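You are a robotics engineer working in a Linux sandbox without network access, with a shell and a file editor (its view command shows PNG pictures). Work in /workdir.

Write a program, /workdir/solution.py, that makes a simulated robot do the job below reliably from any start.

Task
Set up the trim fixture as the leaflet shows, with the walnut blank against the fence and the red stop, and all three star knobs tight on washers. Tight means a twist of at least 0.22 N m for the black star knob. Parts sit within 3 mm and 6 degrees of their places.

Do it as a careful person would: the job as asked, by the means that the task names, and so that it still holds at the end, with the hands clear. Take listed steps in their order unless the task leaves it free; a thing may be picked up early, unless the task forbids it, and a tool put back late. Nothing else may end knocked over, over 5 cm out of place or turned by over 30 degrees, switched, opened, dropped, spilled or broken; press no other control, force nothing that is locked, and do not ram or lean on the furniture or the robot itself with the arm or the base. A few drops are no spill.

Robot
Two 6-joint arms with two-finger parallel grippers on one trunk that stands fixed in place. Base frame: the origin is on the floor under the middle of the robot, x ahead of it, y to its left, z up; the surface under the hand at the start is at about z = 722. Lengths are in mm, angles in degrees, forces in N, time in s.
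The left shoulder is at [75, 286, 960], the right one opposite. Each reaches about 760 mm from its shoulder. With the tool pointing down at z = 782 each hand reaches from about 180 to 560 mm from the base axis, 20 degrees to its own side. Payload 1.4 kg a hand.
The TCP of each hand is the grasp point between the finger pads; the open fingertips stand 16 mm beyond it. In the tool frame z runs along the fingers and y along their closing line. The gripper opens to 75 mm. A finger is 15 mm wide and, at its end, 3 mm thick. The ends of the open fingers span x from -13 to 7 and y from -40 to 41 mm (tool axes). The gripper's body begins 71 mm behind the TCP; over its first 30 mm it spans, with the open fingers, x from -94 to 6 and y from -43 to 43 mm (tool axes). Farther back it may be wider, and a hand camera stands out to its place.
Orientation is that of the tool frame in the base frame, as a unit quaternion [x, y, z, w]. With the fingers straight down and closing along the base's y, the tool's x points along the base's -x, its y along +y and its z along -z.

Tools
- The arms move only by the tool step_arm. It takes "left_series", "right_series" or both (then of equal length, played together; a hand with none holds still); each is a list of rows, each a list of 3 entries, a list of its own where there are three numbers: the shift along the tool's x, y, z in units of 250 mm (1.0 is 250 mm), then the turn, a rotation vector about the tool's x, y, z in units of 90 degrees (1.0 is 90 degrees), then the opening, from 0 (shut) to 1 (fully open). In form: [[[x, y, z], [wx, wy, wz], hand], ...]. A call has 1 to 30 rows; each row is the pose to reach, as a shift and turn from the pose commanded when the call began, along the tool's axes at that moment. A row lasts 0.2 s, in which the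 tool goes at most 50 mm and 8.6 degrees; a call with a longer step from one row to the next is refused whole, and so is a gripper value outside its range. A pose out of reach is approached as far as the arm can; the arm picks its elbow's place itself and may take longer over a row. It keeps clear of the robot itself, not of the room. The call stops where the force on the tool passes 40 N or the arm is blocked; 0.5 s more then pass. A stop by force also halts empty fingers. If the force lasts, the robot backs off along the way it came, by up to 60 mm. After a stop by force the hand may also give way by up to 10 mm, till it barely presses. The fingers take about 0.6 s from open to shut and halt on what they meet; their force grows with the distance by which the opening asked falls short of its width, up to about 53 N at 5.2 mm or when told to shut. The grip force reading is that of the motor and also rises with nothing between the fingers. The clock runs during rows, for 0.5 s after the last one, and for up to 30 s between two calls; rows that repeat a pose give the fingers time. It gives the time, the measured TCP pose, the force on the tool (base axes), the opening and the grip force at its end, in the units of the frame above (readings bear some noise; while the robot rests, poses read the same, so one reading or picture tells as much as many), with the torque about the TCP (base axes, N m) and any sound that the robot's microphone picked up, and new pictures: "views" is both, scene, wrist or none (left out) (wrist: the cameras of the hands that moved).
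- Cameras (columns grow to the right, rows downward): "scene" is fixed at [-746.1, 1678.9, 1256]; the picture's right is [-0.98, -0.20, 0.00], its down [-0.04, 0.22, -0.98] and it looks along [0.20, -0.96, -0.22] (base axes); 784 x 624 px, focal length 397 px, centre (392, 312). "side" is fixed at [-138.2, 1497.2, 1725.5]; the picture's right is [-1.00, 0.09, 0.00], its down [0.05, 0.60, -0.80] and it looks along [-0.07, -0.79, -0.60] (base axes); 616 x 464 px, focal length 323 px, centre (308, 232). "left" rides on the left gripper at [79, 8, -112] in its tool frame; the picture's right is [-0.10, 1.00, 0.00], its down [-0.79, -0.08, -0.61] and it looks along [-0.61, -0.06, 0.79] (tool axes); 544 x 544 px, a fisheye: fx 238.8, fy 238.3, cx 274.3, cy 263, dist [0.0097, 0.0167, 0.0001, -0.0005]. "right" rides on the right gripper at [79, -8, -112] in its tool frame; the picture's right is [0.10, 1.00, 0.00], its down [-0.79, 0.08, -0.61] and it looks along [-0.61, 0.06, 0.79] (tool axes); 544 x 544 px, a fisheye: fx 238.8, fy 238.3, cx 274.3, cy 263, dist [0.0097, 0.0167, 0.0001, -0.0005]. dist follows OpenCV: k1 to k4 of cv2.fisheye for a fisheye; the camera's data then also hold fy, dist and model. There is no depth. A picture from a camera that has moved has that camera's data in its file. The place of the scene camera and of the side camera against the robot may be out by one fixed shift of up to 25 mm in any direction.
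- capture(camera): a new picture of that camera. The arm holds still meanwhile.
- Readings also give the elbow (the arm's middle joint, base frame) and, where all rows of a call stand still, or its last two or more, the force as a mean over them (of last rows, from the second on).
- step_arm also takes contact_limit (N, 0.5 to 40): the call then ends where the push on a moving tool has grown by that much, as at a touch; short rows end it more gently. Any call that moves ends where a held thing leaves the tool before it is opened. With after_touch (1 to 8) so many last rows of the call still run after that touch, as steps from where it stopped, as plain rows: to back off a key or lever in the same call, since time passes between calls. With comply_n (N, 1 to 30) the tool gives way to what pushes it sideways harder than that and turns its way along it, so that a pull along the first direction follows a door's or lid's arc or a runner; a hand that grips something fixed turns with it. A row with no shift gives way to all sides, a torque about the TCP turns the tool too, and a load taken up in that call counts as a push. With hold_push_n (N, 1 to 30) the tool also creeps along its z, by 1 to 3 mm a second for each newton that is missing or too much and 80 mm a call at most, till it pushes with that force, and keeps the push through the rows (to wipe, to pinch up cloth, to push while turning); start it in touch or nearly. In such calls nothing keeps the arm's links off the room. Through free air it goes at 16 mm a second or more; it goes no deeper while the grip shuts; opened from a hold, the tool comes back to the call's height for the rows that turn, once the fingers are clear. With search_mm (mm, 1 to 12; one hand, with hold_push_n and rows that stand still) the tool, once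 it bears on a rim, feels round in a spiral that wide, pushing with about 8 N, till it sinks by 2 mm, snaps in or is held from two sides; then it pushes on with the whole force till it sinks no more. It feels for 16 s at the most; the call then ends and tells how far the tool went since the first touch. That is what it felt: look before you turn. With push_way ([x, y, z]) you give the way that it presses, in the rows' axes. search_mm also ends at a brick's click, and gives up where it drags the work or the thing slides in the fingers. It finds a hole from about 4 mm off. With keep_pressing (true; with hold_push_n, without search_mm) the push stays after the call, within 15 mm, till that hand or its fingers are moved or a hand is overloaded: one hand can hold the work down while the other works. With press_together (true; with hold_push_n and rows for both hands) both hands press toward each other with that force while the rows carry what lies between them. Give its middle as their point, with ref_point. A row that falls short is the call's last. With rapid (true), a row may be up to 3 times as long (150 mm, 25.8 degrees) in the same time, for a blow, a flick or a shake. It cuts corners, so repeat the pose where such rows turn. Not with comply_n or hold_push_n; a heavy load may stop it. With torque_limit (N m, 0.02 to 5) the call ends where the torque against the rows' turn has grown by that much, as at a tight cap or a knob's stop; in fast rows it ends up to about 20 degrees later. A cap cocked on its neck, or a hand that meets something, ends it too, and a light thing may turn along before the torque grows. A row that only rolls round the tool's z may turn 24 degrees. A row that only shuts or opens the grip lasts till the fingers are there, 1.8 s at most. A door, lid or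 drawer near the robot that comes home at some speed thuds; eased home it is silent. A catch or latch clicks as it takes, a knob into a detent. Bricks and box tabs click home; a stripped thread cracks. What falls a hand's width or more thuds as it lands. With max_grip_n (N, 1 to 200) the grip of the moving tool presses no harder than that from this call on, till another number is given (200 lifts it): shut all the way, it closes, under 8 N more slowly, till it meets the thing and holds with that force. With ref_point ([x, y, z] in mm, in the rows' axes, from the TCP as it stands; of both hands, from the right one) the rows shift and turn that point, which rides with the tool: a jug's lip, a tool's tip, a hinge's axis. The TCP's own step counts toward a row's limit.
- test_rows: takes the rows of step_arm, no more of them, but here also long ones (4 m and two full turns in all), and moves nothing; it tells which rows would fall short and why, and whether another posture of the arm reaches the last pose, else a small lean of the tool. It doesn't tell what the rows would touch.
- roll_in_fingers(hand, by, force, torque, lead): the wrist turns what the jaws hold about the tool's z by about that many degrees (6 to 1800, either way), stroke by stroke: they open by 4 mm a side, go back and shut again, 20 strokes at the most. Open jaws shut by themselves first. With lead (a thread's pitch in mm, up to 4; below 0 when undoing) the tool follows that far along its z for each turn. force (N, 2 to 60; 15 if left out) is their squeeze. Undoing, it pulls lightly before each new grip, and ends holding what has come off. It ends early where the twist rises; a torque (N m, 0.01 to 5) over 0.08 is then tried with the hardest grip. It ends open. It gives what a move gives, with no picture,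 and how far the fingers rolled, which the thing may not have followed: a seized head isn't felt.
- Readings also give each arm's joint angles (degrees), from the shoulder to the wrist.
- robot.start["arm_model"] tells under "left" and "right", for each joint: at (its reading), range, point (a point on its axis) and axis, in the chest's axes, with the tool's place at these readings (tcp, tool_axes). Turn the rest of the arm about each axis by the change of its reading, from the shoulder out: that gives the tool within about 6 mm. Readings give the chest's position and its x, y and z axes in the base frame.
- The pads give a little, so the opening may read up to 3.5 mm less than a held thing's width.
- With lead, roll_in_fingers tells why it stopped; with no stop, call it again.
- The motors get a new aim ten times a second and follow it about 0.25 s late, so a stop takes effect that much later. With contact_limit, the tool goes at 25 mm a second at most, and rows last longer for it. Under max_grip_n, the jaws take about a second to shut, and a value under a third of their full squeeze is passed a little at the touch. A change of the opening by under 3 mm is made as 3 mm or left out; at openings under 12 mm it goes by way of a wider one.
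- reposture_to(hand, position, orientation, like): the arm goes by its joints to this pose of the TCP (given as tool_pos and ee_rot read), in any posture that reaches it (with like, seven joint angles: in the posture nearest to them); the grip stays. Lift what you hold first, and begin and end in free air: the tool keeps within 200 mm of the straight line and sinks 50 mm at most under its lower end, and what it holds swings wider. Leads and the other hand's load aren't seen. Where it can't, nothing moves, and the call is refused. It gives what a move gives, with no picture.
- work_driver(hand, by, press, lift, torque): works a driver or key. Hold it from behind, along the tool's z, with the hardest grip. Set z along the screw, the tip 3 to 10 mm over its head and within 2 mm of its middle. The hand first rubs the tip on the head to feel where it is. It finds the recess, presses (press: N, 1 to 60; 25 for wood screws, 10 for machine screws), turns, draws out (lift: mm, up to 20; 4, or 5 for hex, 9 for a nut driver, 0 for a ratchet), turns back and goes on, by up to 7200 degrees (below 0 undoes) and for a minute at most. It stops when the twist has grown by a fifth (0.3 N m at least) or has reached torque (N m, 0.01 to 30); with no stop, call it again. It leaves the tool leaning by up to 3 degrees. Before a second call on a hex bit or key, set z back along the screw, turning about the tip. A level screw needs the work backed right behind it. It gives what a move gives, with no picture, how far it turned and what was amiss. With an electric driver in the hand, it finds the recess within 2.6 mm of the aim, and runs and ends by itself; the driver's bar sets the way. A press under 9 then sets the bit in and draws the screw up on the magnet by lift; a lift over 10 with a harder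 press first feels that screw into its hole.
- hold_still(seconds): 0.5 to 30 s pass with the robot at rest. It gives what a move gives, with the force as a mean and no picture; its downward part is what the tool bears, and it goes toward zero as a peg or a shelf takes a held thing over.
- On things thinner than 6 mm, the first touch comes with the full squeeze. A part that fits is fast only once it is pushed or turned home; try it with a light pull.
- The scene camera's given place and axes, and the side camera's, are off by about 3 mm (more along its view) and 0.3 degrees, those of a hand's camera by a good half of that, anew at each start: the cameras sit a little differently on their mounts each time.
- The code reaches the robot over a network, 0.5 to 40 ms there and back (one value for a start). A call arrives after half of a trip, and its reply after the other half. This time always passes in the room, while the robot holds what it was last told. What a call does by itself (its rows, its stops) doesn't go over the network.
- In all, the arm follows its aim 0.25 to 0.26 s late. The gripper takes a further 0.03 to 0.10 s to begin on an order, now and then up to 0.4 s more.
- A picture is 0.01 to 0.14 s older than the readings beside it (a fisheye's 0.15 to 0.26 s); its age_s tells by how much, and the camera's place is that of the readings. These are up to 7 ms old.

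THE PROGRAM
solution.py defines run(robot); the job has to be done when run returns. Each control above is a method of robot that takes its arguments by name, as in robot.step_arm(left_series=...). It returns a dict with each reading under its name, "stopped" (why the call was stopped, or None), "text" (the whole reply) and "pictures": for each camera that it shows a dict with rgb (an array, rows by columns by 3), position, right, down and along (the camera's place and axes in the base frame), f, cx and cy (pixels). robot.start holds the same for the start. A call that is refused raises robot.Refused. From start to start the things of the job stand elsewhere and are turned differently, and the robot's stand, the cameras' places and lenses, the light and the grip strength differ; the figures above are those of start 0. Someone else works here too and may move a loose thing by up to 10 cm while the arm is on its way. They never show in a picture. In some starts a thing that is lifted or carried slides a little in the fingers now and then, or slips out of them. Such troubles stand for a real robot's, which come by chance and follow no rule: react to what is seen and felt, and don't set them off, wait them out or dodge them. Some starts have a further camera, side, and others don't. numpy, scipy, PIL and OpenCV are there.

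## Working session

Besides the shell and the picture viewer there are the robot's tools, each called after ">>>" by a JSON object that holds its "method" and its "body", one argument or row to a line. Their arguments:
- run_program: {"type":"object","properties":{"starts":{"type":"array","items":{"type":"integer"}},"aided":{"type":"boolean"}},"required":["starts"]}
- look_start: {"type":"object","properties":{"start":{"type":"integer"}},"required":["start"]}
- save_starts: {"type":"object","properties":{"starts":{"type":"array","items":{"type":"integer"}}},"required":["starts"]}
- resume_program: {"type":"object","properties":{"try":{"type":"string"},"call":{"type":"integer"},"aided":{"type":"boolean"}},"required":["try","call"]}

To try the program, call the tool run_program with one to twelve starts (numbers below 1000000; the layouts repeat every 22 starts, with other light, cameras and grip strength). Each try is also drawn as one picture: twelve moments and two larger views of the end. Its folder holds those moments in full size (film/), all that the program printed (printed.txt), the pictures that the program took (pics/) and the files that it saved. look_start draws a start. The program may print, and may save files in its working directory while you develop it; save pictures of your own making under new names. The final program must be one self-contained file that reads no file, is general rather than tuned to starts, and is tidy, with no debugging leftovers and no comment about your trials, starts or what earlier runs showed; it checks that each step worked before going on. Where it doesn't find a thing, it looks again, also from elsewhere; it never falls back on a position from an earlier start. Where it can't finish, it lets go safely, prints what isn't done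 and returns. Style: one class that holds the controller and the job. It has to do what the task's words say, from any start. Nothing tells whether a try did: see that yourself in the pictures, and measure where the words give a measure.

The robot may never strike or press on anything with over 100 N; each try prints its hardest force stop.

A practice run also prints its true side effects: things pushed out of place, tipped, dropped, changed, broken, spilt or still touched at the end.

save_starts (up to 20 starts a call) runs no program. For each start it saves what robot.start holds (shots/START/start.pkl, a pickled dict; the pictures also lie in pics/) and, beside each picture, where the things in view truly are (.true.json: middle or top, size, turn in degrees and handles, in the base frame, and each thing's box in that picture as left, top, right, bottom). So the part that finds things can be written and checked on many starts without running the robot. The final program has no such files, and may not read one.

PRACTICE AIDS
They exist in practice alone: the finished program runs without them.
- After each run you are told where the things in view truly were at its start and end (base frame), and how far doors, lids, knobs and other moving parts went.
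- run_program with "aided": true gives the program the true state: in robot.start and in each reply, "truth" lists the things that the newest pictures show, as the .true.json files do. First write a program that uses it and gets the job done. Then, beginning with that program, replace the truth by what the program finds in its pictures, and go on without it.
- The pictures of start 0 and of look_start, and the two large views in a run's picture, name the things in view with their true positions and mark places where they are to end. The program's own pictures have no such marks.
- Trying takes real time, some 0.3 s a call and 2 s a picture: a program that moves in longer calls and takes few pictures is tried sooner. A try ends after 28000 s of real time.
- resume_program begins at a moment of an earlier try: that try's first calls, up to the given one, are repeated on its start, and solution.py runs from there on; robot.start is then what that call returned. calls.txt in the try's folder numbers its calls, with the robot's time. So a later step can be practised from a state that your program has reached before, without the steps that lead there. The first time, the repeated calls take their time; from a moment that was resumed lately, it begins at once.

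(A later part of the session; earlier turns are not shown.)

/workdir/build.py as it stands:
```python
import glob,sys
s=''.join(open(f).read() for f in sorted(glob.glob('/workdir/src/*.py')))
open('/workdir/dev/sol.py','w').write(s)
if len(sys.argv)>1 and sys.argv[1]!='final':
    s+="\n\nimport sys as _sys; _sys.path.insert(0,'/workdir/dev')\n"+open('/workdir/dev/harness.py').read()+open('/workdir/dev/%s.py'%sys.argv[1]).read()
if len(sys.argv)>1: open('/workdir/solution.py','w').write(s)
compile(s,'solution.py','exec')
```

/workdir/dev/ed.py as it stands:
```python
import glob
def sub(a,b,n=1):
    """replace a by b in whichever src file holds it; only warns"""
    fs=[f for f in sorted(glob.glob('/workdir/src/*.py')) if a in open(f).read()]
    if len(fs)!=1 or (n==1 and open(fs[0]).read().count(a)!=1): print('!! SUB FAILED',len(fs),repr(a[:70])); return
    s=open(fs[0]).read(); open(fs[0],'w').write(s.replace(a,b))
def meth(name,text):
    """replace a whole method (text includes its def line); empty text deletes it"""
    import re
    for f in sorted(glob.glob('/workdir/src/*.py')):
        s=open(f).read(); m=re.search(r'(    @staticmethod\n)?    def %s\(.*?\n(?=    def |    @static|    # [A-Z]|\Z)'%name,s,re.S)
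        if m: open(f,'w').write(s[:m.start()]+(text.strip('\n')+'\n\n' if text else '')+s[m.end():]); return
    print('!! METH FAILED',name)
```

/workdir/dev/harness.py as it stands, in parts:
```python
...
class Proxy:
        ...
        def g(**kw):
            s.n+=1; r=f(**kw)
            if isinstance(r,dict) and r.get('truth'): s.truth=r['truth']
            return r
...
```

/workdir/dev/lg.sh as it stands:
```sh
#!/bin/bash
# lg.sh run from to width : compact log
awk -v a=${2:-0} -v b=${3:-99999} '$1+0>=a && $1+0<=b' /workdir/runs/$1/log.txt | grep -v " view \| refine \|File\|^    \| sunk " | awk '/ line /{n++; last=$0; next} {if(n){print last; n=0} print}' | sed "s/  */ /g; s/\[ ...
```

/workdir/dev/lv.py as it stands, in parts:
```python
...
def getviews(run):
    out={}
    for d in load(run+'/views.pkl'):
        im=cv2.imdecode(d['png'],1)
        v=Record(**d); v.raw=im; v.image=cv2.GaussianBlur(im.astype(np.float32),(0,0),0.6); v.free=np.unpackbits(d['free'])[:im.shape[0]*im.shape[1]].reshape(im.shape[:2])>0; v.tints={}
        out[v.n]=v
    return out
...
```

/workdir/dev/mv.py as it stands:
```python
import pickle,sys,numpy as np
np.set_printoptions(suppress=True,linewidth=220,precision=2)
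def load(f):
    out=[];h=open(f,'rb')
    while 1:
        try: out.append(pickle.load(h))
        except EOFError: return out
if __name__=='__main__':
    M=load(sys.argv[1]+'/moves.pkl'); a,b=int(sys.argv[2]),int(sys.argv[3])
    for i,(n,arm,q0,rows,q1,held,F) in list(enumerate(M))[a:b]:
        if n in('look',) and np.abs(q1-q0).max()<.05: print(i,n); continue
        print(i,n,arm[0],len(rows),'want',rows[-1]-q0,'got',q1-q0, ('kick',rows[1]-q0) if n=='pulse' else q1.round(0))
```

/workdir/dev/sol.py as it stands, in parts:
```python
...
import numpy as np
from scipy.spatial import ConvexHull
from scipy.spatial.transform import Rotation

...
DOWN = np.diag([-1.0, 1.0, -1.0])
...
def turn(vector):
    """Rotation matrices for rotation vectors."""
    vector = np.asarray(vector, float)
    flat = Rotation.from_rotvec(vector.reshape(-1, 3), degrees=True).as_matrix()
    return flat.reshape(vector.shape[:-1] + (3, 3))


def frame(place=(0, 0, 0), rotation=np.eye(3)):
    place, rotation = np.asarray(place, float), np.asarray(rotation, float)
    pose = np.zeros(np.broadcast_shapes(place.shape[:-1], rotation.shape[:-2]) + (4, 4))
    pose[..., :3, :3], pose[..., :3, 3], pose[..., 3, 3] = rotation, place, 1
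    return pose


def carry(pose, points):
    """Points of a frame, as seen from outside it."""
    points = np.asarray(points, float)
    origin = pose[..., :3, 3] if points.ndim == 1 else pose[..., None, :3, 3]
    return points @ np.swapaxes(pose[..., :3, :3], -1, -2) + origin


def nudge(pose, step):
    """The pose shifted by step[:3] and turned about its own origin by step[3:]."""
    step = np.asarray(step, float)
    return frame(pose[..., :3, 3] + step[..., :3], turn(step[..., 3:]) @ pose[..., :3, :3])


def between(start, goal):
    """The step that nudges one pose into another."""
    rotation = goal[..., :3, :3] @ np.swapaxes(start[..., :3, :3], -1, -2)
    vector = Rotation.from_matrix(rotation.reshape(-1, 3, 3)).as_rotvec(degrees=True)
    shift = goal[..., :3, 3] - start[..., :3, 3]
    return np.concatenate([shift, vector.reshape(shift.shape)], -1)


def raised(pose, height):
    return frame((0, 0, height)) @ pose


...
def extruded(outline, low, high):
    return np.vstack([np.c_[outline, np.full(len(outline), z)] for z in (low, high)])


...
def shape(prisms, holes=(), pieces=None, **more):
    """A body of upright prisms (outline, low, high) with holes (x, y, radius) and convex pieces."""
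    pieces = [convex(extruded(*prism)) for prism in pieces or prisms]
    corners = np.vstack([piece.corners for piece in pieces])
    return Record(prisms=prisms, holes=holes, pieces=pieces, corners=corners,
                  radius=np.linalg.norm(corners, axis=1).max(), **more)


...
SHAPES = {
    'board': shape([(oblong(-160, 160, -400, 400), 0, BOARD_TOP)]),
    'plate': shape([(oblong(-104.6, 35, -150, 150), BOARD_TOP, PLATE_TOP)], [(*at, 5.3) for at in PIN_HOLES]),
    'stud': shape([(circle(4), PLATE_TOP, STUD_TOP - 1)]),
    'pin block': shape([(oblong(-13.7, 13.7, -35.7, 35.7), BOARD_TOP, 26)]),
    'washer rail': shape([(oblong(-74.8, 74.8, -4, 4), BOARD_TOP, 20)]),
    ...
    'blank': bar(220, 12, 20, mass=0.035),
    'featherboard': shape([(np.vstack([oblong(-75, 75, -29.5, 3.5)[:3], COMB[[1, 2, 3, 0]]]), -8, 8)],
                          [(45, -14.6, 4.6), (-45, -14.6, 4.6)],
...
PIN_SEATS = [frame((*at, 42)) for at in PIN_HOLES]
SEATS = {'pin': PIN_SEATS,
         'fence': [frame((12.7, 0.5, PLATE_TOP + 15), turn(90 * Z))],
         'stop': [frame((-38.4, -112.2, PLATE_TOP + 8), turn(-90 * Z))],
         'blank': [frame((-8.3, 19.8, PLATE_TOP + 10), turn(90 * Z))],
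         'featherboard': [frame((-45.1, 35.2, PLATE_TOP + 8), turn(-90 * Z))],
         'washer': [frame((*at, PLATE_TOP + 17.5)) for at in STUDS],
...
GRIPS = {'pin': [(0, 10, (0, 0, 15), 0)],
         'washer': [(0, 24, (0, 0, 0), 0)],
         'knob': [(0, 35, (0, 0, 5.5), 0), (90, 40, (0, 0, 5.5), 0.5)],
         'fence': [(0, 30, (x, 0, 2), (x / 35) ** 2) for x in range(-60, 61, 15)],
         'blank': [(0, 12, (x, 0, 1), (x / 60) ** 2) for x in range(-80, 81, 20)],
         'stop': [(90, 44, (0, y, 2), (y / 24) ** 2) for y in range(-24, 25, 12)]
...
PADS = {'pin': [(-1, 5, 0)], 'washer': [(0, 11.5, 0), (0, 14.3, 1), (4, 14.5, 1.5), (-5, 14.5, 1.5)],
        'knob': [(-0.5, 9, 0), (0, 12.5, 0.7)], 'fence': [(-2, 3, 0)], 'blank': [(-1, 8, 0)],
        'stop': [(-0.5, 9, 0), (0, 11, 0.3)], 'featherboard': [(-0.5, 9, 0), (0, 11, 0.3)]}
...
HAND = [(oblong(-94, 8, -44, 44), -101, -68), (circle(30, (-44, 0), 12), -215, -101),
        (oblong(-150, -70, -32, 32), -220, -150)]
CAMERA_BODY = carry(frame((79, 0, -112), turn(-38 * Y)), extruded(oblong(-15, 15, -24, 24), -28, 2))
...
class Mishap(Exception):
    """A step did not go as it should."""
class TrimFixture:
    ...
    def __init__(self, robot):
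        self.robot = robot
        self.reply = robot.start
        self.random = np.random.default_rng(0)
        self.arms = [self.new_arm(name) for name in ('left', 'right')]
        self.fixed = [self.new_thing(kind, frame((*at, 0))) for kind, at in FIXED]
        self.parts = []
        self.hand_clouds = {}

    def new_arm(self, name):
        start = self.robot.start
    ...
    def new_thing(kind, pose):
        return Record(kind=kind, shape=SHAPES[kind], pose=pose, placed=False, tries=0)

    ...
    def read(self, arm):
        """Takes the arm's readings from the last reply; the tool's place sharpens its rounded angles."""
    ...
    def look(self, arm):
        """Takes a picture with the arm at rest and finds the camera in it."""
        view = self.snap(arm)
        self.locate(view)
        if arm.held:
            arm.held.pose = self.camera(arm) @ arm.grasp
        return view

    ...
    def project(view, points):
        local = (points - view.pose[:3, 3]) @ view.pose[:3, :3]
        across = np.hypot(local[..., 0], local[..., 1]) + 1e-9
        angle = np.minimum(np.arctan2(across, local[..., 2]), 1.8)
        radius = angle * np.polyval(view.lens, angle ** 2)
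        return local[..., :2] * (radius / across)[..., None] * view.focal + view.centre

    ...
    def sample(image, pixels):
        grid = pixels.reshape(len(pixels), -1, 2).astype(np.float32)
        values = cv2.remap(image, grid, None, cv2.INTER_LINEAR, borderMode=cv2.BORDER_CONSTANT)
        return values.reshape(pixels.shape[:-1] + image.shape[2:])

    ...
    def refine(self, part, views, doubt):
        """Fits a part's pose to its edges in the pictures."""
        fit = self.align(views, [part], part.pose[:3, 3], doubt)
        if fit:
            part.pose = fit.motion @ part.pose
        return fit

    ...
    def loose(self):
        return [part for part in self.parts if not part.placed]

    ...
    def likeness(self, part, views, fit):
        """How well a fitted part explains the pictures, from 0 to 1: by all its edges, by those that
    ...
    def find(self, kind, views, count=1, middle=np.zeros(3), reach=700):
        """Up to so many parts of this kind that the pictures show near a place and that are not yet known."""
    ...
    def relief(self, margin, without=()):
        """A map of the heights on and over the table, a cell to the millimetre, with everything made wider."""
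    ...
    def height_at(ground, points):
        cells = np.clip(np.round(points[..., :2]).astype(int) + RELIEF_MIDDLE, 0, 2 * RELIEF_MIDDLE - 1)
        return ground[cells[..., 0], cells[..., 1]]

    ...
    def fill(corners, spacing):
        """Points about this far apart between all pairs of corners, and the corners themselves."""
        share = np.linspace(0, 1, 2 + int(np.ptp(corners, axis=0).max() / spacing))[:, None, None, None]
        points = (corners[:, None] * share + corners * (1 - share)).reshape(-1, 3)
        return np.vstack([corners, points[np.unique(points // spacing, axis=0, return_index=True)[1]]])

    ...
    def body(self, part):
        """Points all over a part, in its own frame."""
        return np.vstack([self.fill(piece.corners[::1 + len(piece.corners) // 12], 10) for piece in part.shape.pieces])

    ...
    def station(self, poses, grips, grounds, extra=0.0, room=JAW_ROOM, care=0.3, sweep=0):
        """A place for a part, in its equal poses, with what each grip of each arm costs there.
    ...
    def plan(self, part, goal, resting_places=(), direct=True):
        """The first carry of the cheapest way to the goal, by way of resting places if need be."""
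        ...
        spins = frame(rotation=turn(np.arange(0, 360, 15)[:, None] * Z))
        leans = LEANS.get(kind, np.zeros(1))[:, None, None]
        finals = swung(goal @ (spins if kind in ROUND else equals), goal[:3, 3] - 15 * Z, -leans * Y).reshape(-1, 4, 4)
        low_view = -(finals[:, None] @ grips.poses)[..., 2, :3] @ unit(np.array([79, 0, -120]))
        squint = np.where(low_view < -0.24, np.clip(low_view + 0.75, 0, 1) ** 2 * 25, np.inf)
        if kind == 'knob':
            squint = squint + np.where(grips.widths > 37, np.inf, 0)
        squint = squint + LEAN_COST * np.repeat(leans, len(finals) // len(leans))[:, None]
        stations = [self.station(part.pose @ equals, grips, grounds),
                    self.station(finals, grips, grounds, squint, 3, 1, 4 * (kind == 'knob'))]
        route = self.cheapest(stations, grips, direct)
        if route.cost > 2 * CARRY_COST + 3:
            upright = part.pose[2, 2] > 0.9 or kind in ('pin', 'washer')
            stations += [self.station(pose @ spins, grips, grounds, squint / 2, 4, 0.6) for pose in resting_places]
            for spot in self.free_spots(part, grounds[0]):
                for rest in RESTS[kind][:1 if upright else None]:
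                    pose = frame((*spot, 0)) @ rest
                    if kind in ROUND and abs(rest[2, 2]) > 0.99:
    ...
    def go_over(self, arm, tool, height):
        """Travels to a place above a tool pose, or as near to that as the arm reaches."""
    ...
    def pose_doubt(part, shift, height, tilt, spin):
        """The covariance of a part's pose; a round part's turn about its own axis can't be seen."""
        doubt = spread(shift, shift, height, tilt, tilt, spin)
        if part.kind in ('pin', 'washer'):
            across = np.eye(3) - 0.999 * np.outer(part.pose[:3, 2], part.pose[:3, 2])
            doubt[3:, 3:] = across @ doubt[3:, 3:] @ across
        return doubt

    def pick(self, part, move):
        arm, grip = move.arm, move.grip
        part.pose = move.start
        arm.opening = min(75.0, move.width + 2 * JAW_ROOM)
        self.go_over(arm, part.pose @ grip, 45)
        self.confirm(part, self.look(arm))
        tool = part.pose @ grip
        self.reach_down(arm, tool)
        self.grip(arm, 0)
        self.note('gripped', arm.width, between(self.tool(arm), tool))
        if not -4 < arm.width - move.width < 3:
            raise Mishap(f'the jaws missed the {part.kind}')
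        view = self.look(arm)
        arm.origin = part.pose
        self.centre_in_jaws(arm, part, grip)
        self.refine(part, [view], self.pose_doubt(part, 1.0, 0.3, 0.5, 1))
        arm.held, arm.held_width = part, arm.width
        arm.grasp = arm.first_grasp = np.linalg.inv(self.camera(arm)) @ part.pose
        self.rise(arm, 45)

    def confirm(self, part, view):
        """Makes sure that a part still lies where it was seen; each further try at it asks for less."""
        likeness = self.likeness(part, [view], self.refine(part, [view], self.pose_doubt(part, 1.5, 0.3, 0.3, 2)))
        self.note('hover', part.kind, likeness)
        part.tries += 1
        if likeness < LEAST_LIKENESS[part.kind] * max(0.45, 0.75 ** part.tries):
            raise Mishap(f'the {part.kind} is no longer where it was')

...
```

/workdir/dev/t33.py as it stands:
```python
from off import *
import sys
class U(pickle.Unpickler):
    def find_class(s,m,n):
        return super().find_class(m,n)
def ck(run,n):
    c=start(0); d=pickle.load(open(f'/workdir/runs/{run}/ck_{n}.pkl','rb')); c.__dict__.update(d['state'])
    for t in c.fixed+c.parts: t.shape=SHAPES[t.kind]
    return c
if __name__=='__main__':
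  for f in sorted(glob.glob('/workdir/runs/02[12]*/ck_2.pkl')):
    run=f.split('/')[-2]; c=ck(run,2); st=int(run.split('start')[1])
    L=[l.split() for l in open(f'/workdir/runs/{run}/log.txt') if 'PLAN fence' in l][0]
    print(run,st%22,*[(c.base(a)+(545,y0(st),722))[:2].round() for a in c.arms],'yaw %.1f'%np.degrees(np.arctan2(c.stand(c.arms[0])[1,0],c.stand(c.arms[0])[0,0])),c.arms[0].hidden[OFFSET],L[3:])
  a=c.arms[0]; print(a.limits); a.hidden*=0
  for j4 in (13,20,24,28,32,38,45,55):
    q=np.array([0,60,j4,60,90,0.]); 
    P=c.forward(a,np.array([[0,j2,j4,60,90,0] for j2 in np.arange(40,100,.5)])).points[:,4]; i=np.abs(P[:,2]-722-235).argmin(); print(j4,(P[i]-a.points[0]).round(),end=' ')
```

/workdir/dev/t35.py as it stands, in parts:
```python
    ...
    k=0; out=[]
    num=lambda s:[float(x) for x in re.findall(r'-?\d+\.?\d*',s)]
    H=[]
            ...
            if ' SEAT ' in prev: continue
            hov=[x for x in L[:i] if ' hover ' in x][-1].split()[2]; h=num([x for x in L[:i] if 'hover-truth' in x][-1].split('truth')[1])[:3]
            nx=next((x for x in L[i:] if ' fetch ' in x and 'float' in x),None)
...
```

View /tmp/a.png

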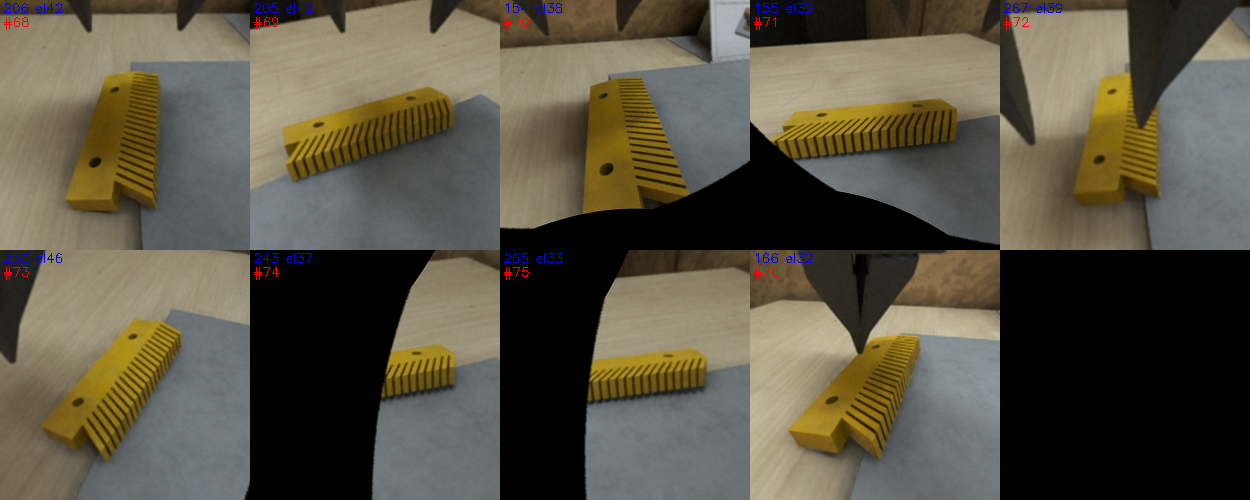

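```bash
cd /workdir; cp -r src src_after024; cat > /tmp/e.py <<'EOF'
from ed import *
sub("from scipy.spatial import ConvexHull\n","from scipy.optimize import linprog\nfrom scipy.spatial import ConvexHull\n")
meth('examine','''
    def propped(self, part, ground):
        """The pose in which a part comes to lie when it is lowered onto uneven ground."""
        offsets = self.body(part) @ part.pose[:3, :3].T
        needed = self.height_at(ground, offsets + part.pose[:3, 3]) - offsets[:, 2]
        height, along, across = linprog([1, 0, 0], -np.c_[np.ones(len(offsets)), offsets[:, :2]], -needed,
                                        bounds=[(None, None), (-0.4, 0.4), (-0.4, 0.4)]).x
        return nudge(part.pose, (0, 0, height - part.pose[2, 3], *np.degrees((across, -along, 0))))

    def examine(self, kind, poses, views, shift=4):
        """The part of this kind that fits the pictures best, starting from each of these poses."""
        place = poses[0][:3, 3]
        views = [view for view in views if self.sample(view.free.astype(np.float32), self.project(view, place[None]))]
        views = sorted(views, key=lambda view: np.sum((view.pose[:3, 3] - place) ** 2) / view.pose[2, 3])[:3]
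        ground = self.relief(0, self.loose())
        best = Record(likeness=0)
        for pose in poses if views else ():
            starts = [(pose, 0)]
            if kind == 'pin':
                starts += [(pose, 1)] * (pose[2, 2] > 0.9)
            elif kind != 'washer' and np.ptp(self.height_at(ground, carry(pose, SHAPES[kind].corners))) > 5:
                starts += [(pose, 1), (self.propped(self.new_thing(kind, pose), ground), 1)]
            for start, leaning in starts:
                part = self.new_thing(kind, start)
                spin = min(10, 350 / part.shape.radius)
                fit = self.refine(part, views, self.pose_doubt(part, shift, 0.4 + 2 * leaning, 0.5 + 5 * leaning, spin))
                unusual = leaning + (kind == 'fence' and abs(pose[2, 2]) < 0.5)
                part.likeness = self.likeness(part, views, fit) * (0.7 if kind == 'pin' else 0.88) ** unusual
                best = max(best, part, key=lambda thing: thing.likeness)
        return best
''')
sub("starts += [(pose, 1)] * (pose[2, 2] > 0.9)","starts += [(pose, 1)] * int(pose[2, 2] > 0.9)")
meth('grips','''
    def grips(self, kind):
        """Ways to hold a part clear of the palm: the tool's pose in the part's frame, the width, and a cost."""
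        ways = []
        for yaw, width, point, cost in GRIPS[kind]:
            for x, z, pad_cost in PADS[kind]:
                for side in (0, 180):
                    rotations = turn((yaw + side) * Z) @ turn(np.arange(180, -180, -5)[:, None] * Y) @ DOWN
                    ways += [(pose, width, cost + pad_cost) for pose in frame(point - rotations @ (x, 0, z), rotations)]
        poses, widths, costs = map(np.array, zip(*ways))
        palm = carry(poses, np.vstack([self.fill(extruded(*HAND[0]), 10), self.fill(CAMERA_BODY, 10)]))
        clear = (np.abs(palm) - SHAPES[kind].corners.max(0)).max(-1).min(-1) > 5
        return Record(poses=poses[clear], widths=widths[clear], costs=costs[clear])

    def wariness(self, tools):
        """An extra cost for tool poses like those from which a pick has failed before."""
        cost = 0
        for failed in self.failed_picks:
            cost = cost + 4 * np.exp(-((between(failed, tools) / (30, 30, 30, 15, 15, 15)) ** 2).sum(-1))
        return cost
''')
sub("""        stations = [self.station(part.pose @ equals, grips, grounds),
""","""        starts = part.pose @ equals
        stations = [self.station(starts, grips, grounds, self.wariness(starts[:, None] @ grips.poses)),
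""")
sub("""        self.parts = []
        self.hand_clouds = {}
""","""        self.parts = []
        self.failed_picks = []
        self.hand_clouds = {}
""")
sub("""        self.go_over(arm, part.pose @ grip, 45)
        self.confirm(part, self.look(arm))
""","""        self.go_over(arm, part.pose @ grip, 45)
        self.failed_picks.append(part.pose @ grip)
        self.confirm(part, self.look(arm))
""")
sub("""            raise Mishap(f'the jaws missed the {part.kind}')
        view""","""            raise Mishap(f'the jaws missed the {part.kind}')
        self.failed_picks.pop()
        view""")
sub("max(0.45, 0.75 ** part.tries)","0.72 ** part.tries")
EOF
PYTHONPATH=dev python3 /tmp/e.py; python3 build.py; cd dev; cat > t38.py <<'EOF'
from t33 import *
from lv import getviews
import re
# re-run fetch of leaning featherboards
for f in sorted(glob.glob('/workdir/runs/02[124]*/log.txt')):
    run=f.split('/')[-2]; st=int(run.split('start')[1])
    if st%22 not in (8,12,19,20): continue
    L=open(f).read().split('\n'); idx=[i for i,l in enumerate(L) if 'fetch featherboard' in l]
    if not idx: continue
    V=getviews('/workdir/runs/'+run); c=ck(run,5); c.failed_picks=[]
    c.parts=[t for t in c.parts if t.kind!='featherboard']
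    tr=[l for l in L[idx[0]:] if 'hover-truth' in l][0].split('TRUE')[1]
    for i in idx[:4]:
        if any(' pressed ' in l or 'gripped' in l for l in L[idx[0]:i]): break
        ns=[int(l.split()[2]) for l in L[:i] if ' view ' in l][-2:]
        at=np.array([float(x) for x in re.findall(r'-?\d+\.?\d*',L[i].split('[')[1])])
        t0=time.time(); F=c.find('featherboard',[V[n] for n in ns],1,at,230)
        print(run,L[i].split(']',1)[1][-45:],'->',[(round(p.likeness,2).item(),p.pose[:3,3].round(1).tolist(),int(np.degrees(np.arccos(p.pose[2,2])))) for p in F],tr[:35],'%.1fs'%(time.time()-t0))
EOF
export OMP_NUM_THREADS=1 OPENBLAS_NUM_THREADS=1; python3 t38.py
```

```text
021_start232  [(np.float64(0.48), [-53.8, 404.4, 18.8])] -> [(0.42, [-53.8, 404.4, 18.8], 8)] ', [-53.0, 404.0, 19.0], 99.0, 8, { 1.0s
021_start240  [(np.float64(0.55), [1.6, 408.8, 18.4])] -> [(0.48, [1.7, 408.8, 18.3], 9)] ', [2.0, 409.0, 19.0], -59.0, 9, {} 0.9s
022_start250  [(np.float64(0.41), [60.2, 406.2, 19.0])] -> [(0.44, [60.7, 406.6, 18.9], 9)] ', [60.0, 406.0, 19.0], 48.0, 9, {} 1.0s
022_start254  [(np.float64(0.42), [-53.5, 404.5, 19.0])] -> [(0.43, [-53.5, 404.4, 19.0], 8)] ', [-53.0, 404.0, 19.0], 99.0, 8, { 0.9s
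024_start272  [(np.float64(0.44), [60.0, 406.2, 19.1])] -> [(0.48, [60.4, 406.6, 19.0], 9)] ', [60.0, 406.0, 19.0], 48.0, 9, {} 1.0s
024_start283  [] -> [(0.36, [32.4, 409.8, 18.0], 15)] ', [33.0, 409.0, 18.0], 172.0, 15,  0.9s
024_start283  [] -> [(0.41, [31.3, 411.1, 17.9], 15)] ', [33.0, 409.0, 18.0], 172.0, 15,  1.0s
024_start283  [] -> [(0.35, [33.0, 410.1, 17.1], 15)] ', [33.0, 409.0, 18.0], 172.0, 15,  0.8s
024_start283  [(np.float64(0.34), [34.1, 413.1, 7.9])] -> [(0.51, [39.3, 419.9, 10.9], 13)] ', [33.0, 409.0, 18.0], 172.0, 15,  0.7s
```

```bash
cd /workdir/dev; export OMP_NUM_THREADS=1 OPENBLAS_NUM_THREADS=1; sed -i 's/    return c$/    c.__dict__.setdefault("failed_picks",[]); return c/' t33.py; cat > t39.py <<'EOF'
from t33 import *
c=start(0)
for k in GRIPS:
    t0=time.time(); g=c.grips(k); m=g.poses[:,2,2]<-.55; print(k,len(g.poses),m.sum(),len(GRIPS[k])*len(PADS[k])*2*23,'%.2fs'%(time.time()-t0))
def show(c,m): 
    T=m.start@m.grip; E=m.end@m.grip
    return '%s c%.1f s%.1f st%d tool %s z %s -> end %s z %s lean %.0f'%(m.arm.name,m.cost,m.strain,m.station,T[:3,3].round(),T[:3,2].round(2),E[:3,3].round(),E[:3,2].round(2),np.degrees(np.hypot(*m.end[:2,2])))
c=ck('024_start278',2); p=[t for t in c.parts if t.kind=='fence'][0]
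if abs(p.pose[2,2])<.5: p.pose=p.pose@frame(rotation=turn(90*X))
for i in range(3):
    m=c.plan(p,raised(SEATS['fence'][0],38)); print(show(c,m)); c.failed_picks.append(m.start@m.grip)
c=ck('024_start271',1)
for p in [t for t in c.parts if t.kind=='pin' and not t.placed]:
  for i in range(3):
    m=c.plan(p,raised(PIN_SEATS[1],0),[]); print(show(c,m)); c.failed_picks.append(m.start@m.grip)
EOF
python3 t39.py; cd ..; dev/lg.sh 024_start271 60 162 150 | tail -22;  dev/lg.sh 024_start278 100 147 150 | tail -12
```

```text
pin 144 46 46 0.01s
washer 576 184 184 0.02s
knob 576 184 184 0.02s
fence 590 290 414 0.05s
blank 938 348 414 0.03s
stop 2304 736 736 0.07s
featherboard 1648 606 644 0.05s
left c16.7 s0.2 st2 tool [ -3. 205.  32.] z [ 0.3 -0.  -1. ] -> end [-230.   43.   19.] z [-0.  -0.3 -1. ] lean 0
left c18.3 s2.0 st2 tool [-32. 205.  32.] z [ 0.1 -0.  -1. ] -> end [-230.   72.   20.] z [-0.  -0.1 -1. ] lean 0
left c19.3 s2.6 st2 tool [ 27. 205.  32.] z [ 0.3 -0.  -0.9] -> end [-230.   13.   19.] z [-0.  -0.3 -0.9] lean 0
right c6.1 s0.9 st1 tool [ -85. -366.   57.] z [-0.1 -0.5 -0.9] -> end [ 11. -99.  62.] z [ 0.4 -0.2 -0.9] lean 0
right c6.2 s0.9 st1 tool [ -84. -369.   57.] z [-0.2  0.4 -0.9] -> end [ 11. -99.  62.] z [ 0.4 -0.2 -0.9] lean 0
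right c6.4 s1.1 st1 tool [ -86. -366.   57.] z [ 0.1 -0.5 -0.9] -> end [ 11. -99.  62.] z [ 0.4 -0.2 -0.9] lean 0
76 hover pin 0.31
76 hover-truth [-83.7 -321.9 34.6] ([-85, -323, 37], -90, 0)
80 gripped 8.6 [0.9 0. -0.6 0.3 -0.2 -0.2]
82 lean 0.0 0
107 line 5 [-0.1 -0.2 0. -0.2 0.4 -3. ] 4.82
111 entered [1.4 0.5 -11. 0.1 -0.2 0. ] [-1.3 -0.6 -0.6]
117 fetch pin [14.1 -99.6 25. ] [((0.41), [12.4, -100.6, 41.6])]
117 PLAN pin left 8.6 2.59 1
120 hover pin 0.33
120 hover-truth [12.3 -100.2 41.6] ([13, -100, 42], -91, 0)
124 gripped 8.6 [-0.5 0.6 -0.6 0.2 0.1 -0.2]
126 lean 0.0 0
142 line 3 [0.2 0.2 0. 0.2 0.7 -1. ] 5.9
145 entered [-0.4 -0.1 -11.1 0.2 0.3 0. ] [-0.6 0.4 -0.5]
148 SEAT pin 0.42 [-0.1 -0.3 -0.9 0.1 -0.1 -0. ]
148 seat-truth 1 [12.6 99.8 41.1] ([13, 100, 42], -75, 0)
148 == CKPT 1 t=300 real=427 cpu=53
157 fetch pin [-85.2 -367.1 25. ] [((0.39), [-85.8, -367.1, 36.8])]
157 PLAN pin right 6.05 0.86 1
159 hover pin 0.07
159 hover-truth [-86.6 -366.7 36.8] ([-85, -367, 37], -90, 0)
159 MISHAP the pin is no longer where it was
117 fetch fence [0.1 205.3 25. ] [((0.58), [-0.1, 205.2, 27])]
117 PLAN fence left 17.29 0.23 2
119 hover fence 0.55
119 hover-truth [-0.4 205.4 26.9] ([0, 205, 27], 0, 0)
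121 gripped 29.7 [-0. 0.7 1. 0.2 -0.3 -0.2]
129 put [-2.7 0.7 0.9 -0.1 0.6 -0.1] [-1.8 -0.1 2.5]
135 fetch fence [-232.7 40.7 25. ] [((0.35), [-232, 40.5, 15.5])]
135 PLAN fence left 11.39 1.62 1
137 hover fence 0.36
137 hover-truth [-231.9 41.1 15.5] ([-232, 41, 15], -90, 0)
145 gripped 21.4 [-0.4 -1.3 -25.9 -2.3 -1. 0.2]
145 MISHAP the jaws missed the fence
```

```bash
cd /workdir/dev; export OMP_NUM_THREADS=1 OPENBLAS_NUM_THREADS=1; cat > t40.py <<'EOF'
from t33 import *
def show(c,m): 
    if not m: return 'NONE'
    T=m.start@m.grip; E=m.end@m.grip
    return '%s c%.1f s%.1f st%d gx %.0f pitch %.0f/%.0f lean %.0f'%(m.arm.name[0],m.cost,m.strain,m.station,carry(m.grip,(-2,0,3))[0],np.degrees(np.arccos(-T[2,2])),np.degrees(np.arccos(-E[2,2])),np.degrees(np.hypot(*m.end[:2,2])))
for f in sorted(glob.glob('/workdir/runs/02[124]*/ck_2.pkl')):
    run=f.split('/')[-2]; c=ck(run,2); p=[t for t in c.parts if t.kind=='fence'][0]
    if abs(p.pose[2,2])<.5: p.pose=p.pose@frame(rotation=turn(90*X))
    o=[]
    for i in range(3):
        m=c.plan(p,raised(SEATS['fence'][0],38)); o.append(show(c,m))
        if not m or m.station==1: break
        p.pose=m.end
    print(run,int(run[-3:])%22,' > '.join(o),flush=True)
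EOF
python3 t40.py
```

```text
021_start220 0 l c8.3 s0.8 st1 gx 15 pitch 25/25 lean 0
021_start221 1 l c5.6 s0.4 st1 gx -15 pitch 15/15 lean 0
021_start224 4 l c5.6 s0.4 st1 gx -15 pitch 15/15 lean 0
021_start232 12 l c5.8 s0.5 st1 gx -15 pitch 20/20 lean 0
021_start240 20 l c5.9 s0.5 st1 gx 15 pitch 20/20 lean 0
022_start242 0 l c8.3 s1.2 st1 gx -30 pitch 20/20 lean 0
022_start243 1 l c5.7 s0.5 st1 gx 15 pitch 20/20 lean 0
022_start244 2 l c8.5 s1.3 st1 gx -30 pitch 20/20 lean 0
022_start245 3 l c7.5 s1.2 st1 gx -30 pitch 20/20 lean 0
022_start247 5 l c11.1 s0.3 st4 gx 0 pitch 10/10 lean 0 > l c7.5 s1.6 st1 gx 30 pitch 30/30 lean 0
022_start250 8 l c9.2 s0.3 st4 gx 0 pitch 10/10 lean 0 > l c5.8 s0.4 st1 gx 0 pitch 20/20 lean 0
022_start251 9 l c7.7 s0.6 st1 gx 15 pitch 20/20 lean 0
022_start253 11 l c5.9 s0.5 st1 gx -15 pitch 20/20 lean 0
022_start254 12 l c5.9 s0.6 st1 gx 15 pitch 21/20 lean 0
022_start256 14 l c18.9 s1.8 st1 gx 30 pitch 30/30 lean 2
022_start260 18 l c5.7 s0.5 st1 gx -15 pitch 20/20 lean 0
024_start269 5 l c11.2 s0.3 st4 gx 0 pitch 10/10 lean 0 > l c7.6 s1.8 st1 gx 30 pitch 35/35 lean 0
024_start270 6 l c4.9 s0.3 st1 gx 15 pitch 10/10 lean 0
024_start272 8 l c9.3 s1.3 st1 gx -30 pitch 25/25 lean 0
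024_start274 10 l c7.4 s1.3 st1 gx -30 pitch 20/20 lean 0
024_start277 13 l c10.3 s0.8 st6 gx 15 pitch 0/0 lean 0 > l c6.3 s0.8 st1 gx -15 pitch 25/25 lean 0
024_start278 14 l c16.7 s0.2 st2 gx 0 pitch 15/15 lean 0 > l c13.0 s0.8 st1 gx 15 pitch 25/25 lean 1
024_start279 15 l c8.7 s0.3 st2 gx 0 pitch 10/10 lean 0 > l c5.3 s0.5 st1 gx 0 pitch 25/25 lean 0
024_start280 16 l c5.0 s0.6 st1 gx 0 pitch 0/0 lean 0
024_start281 17 l c4.1 s0.2 st1 gx 0 pitch 10/10 lean 0
024_start283 19 l c5.7 s0.4 st1 gx 15 pitch 15/15 lean 0
024_start285 21 l c6.6 s0.7 st1 gx 15 pitch 20/20 lean 0
```

```bash
cd /workdir; python3 build.py e6
```

```text
(no output)
```

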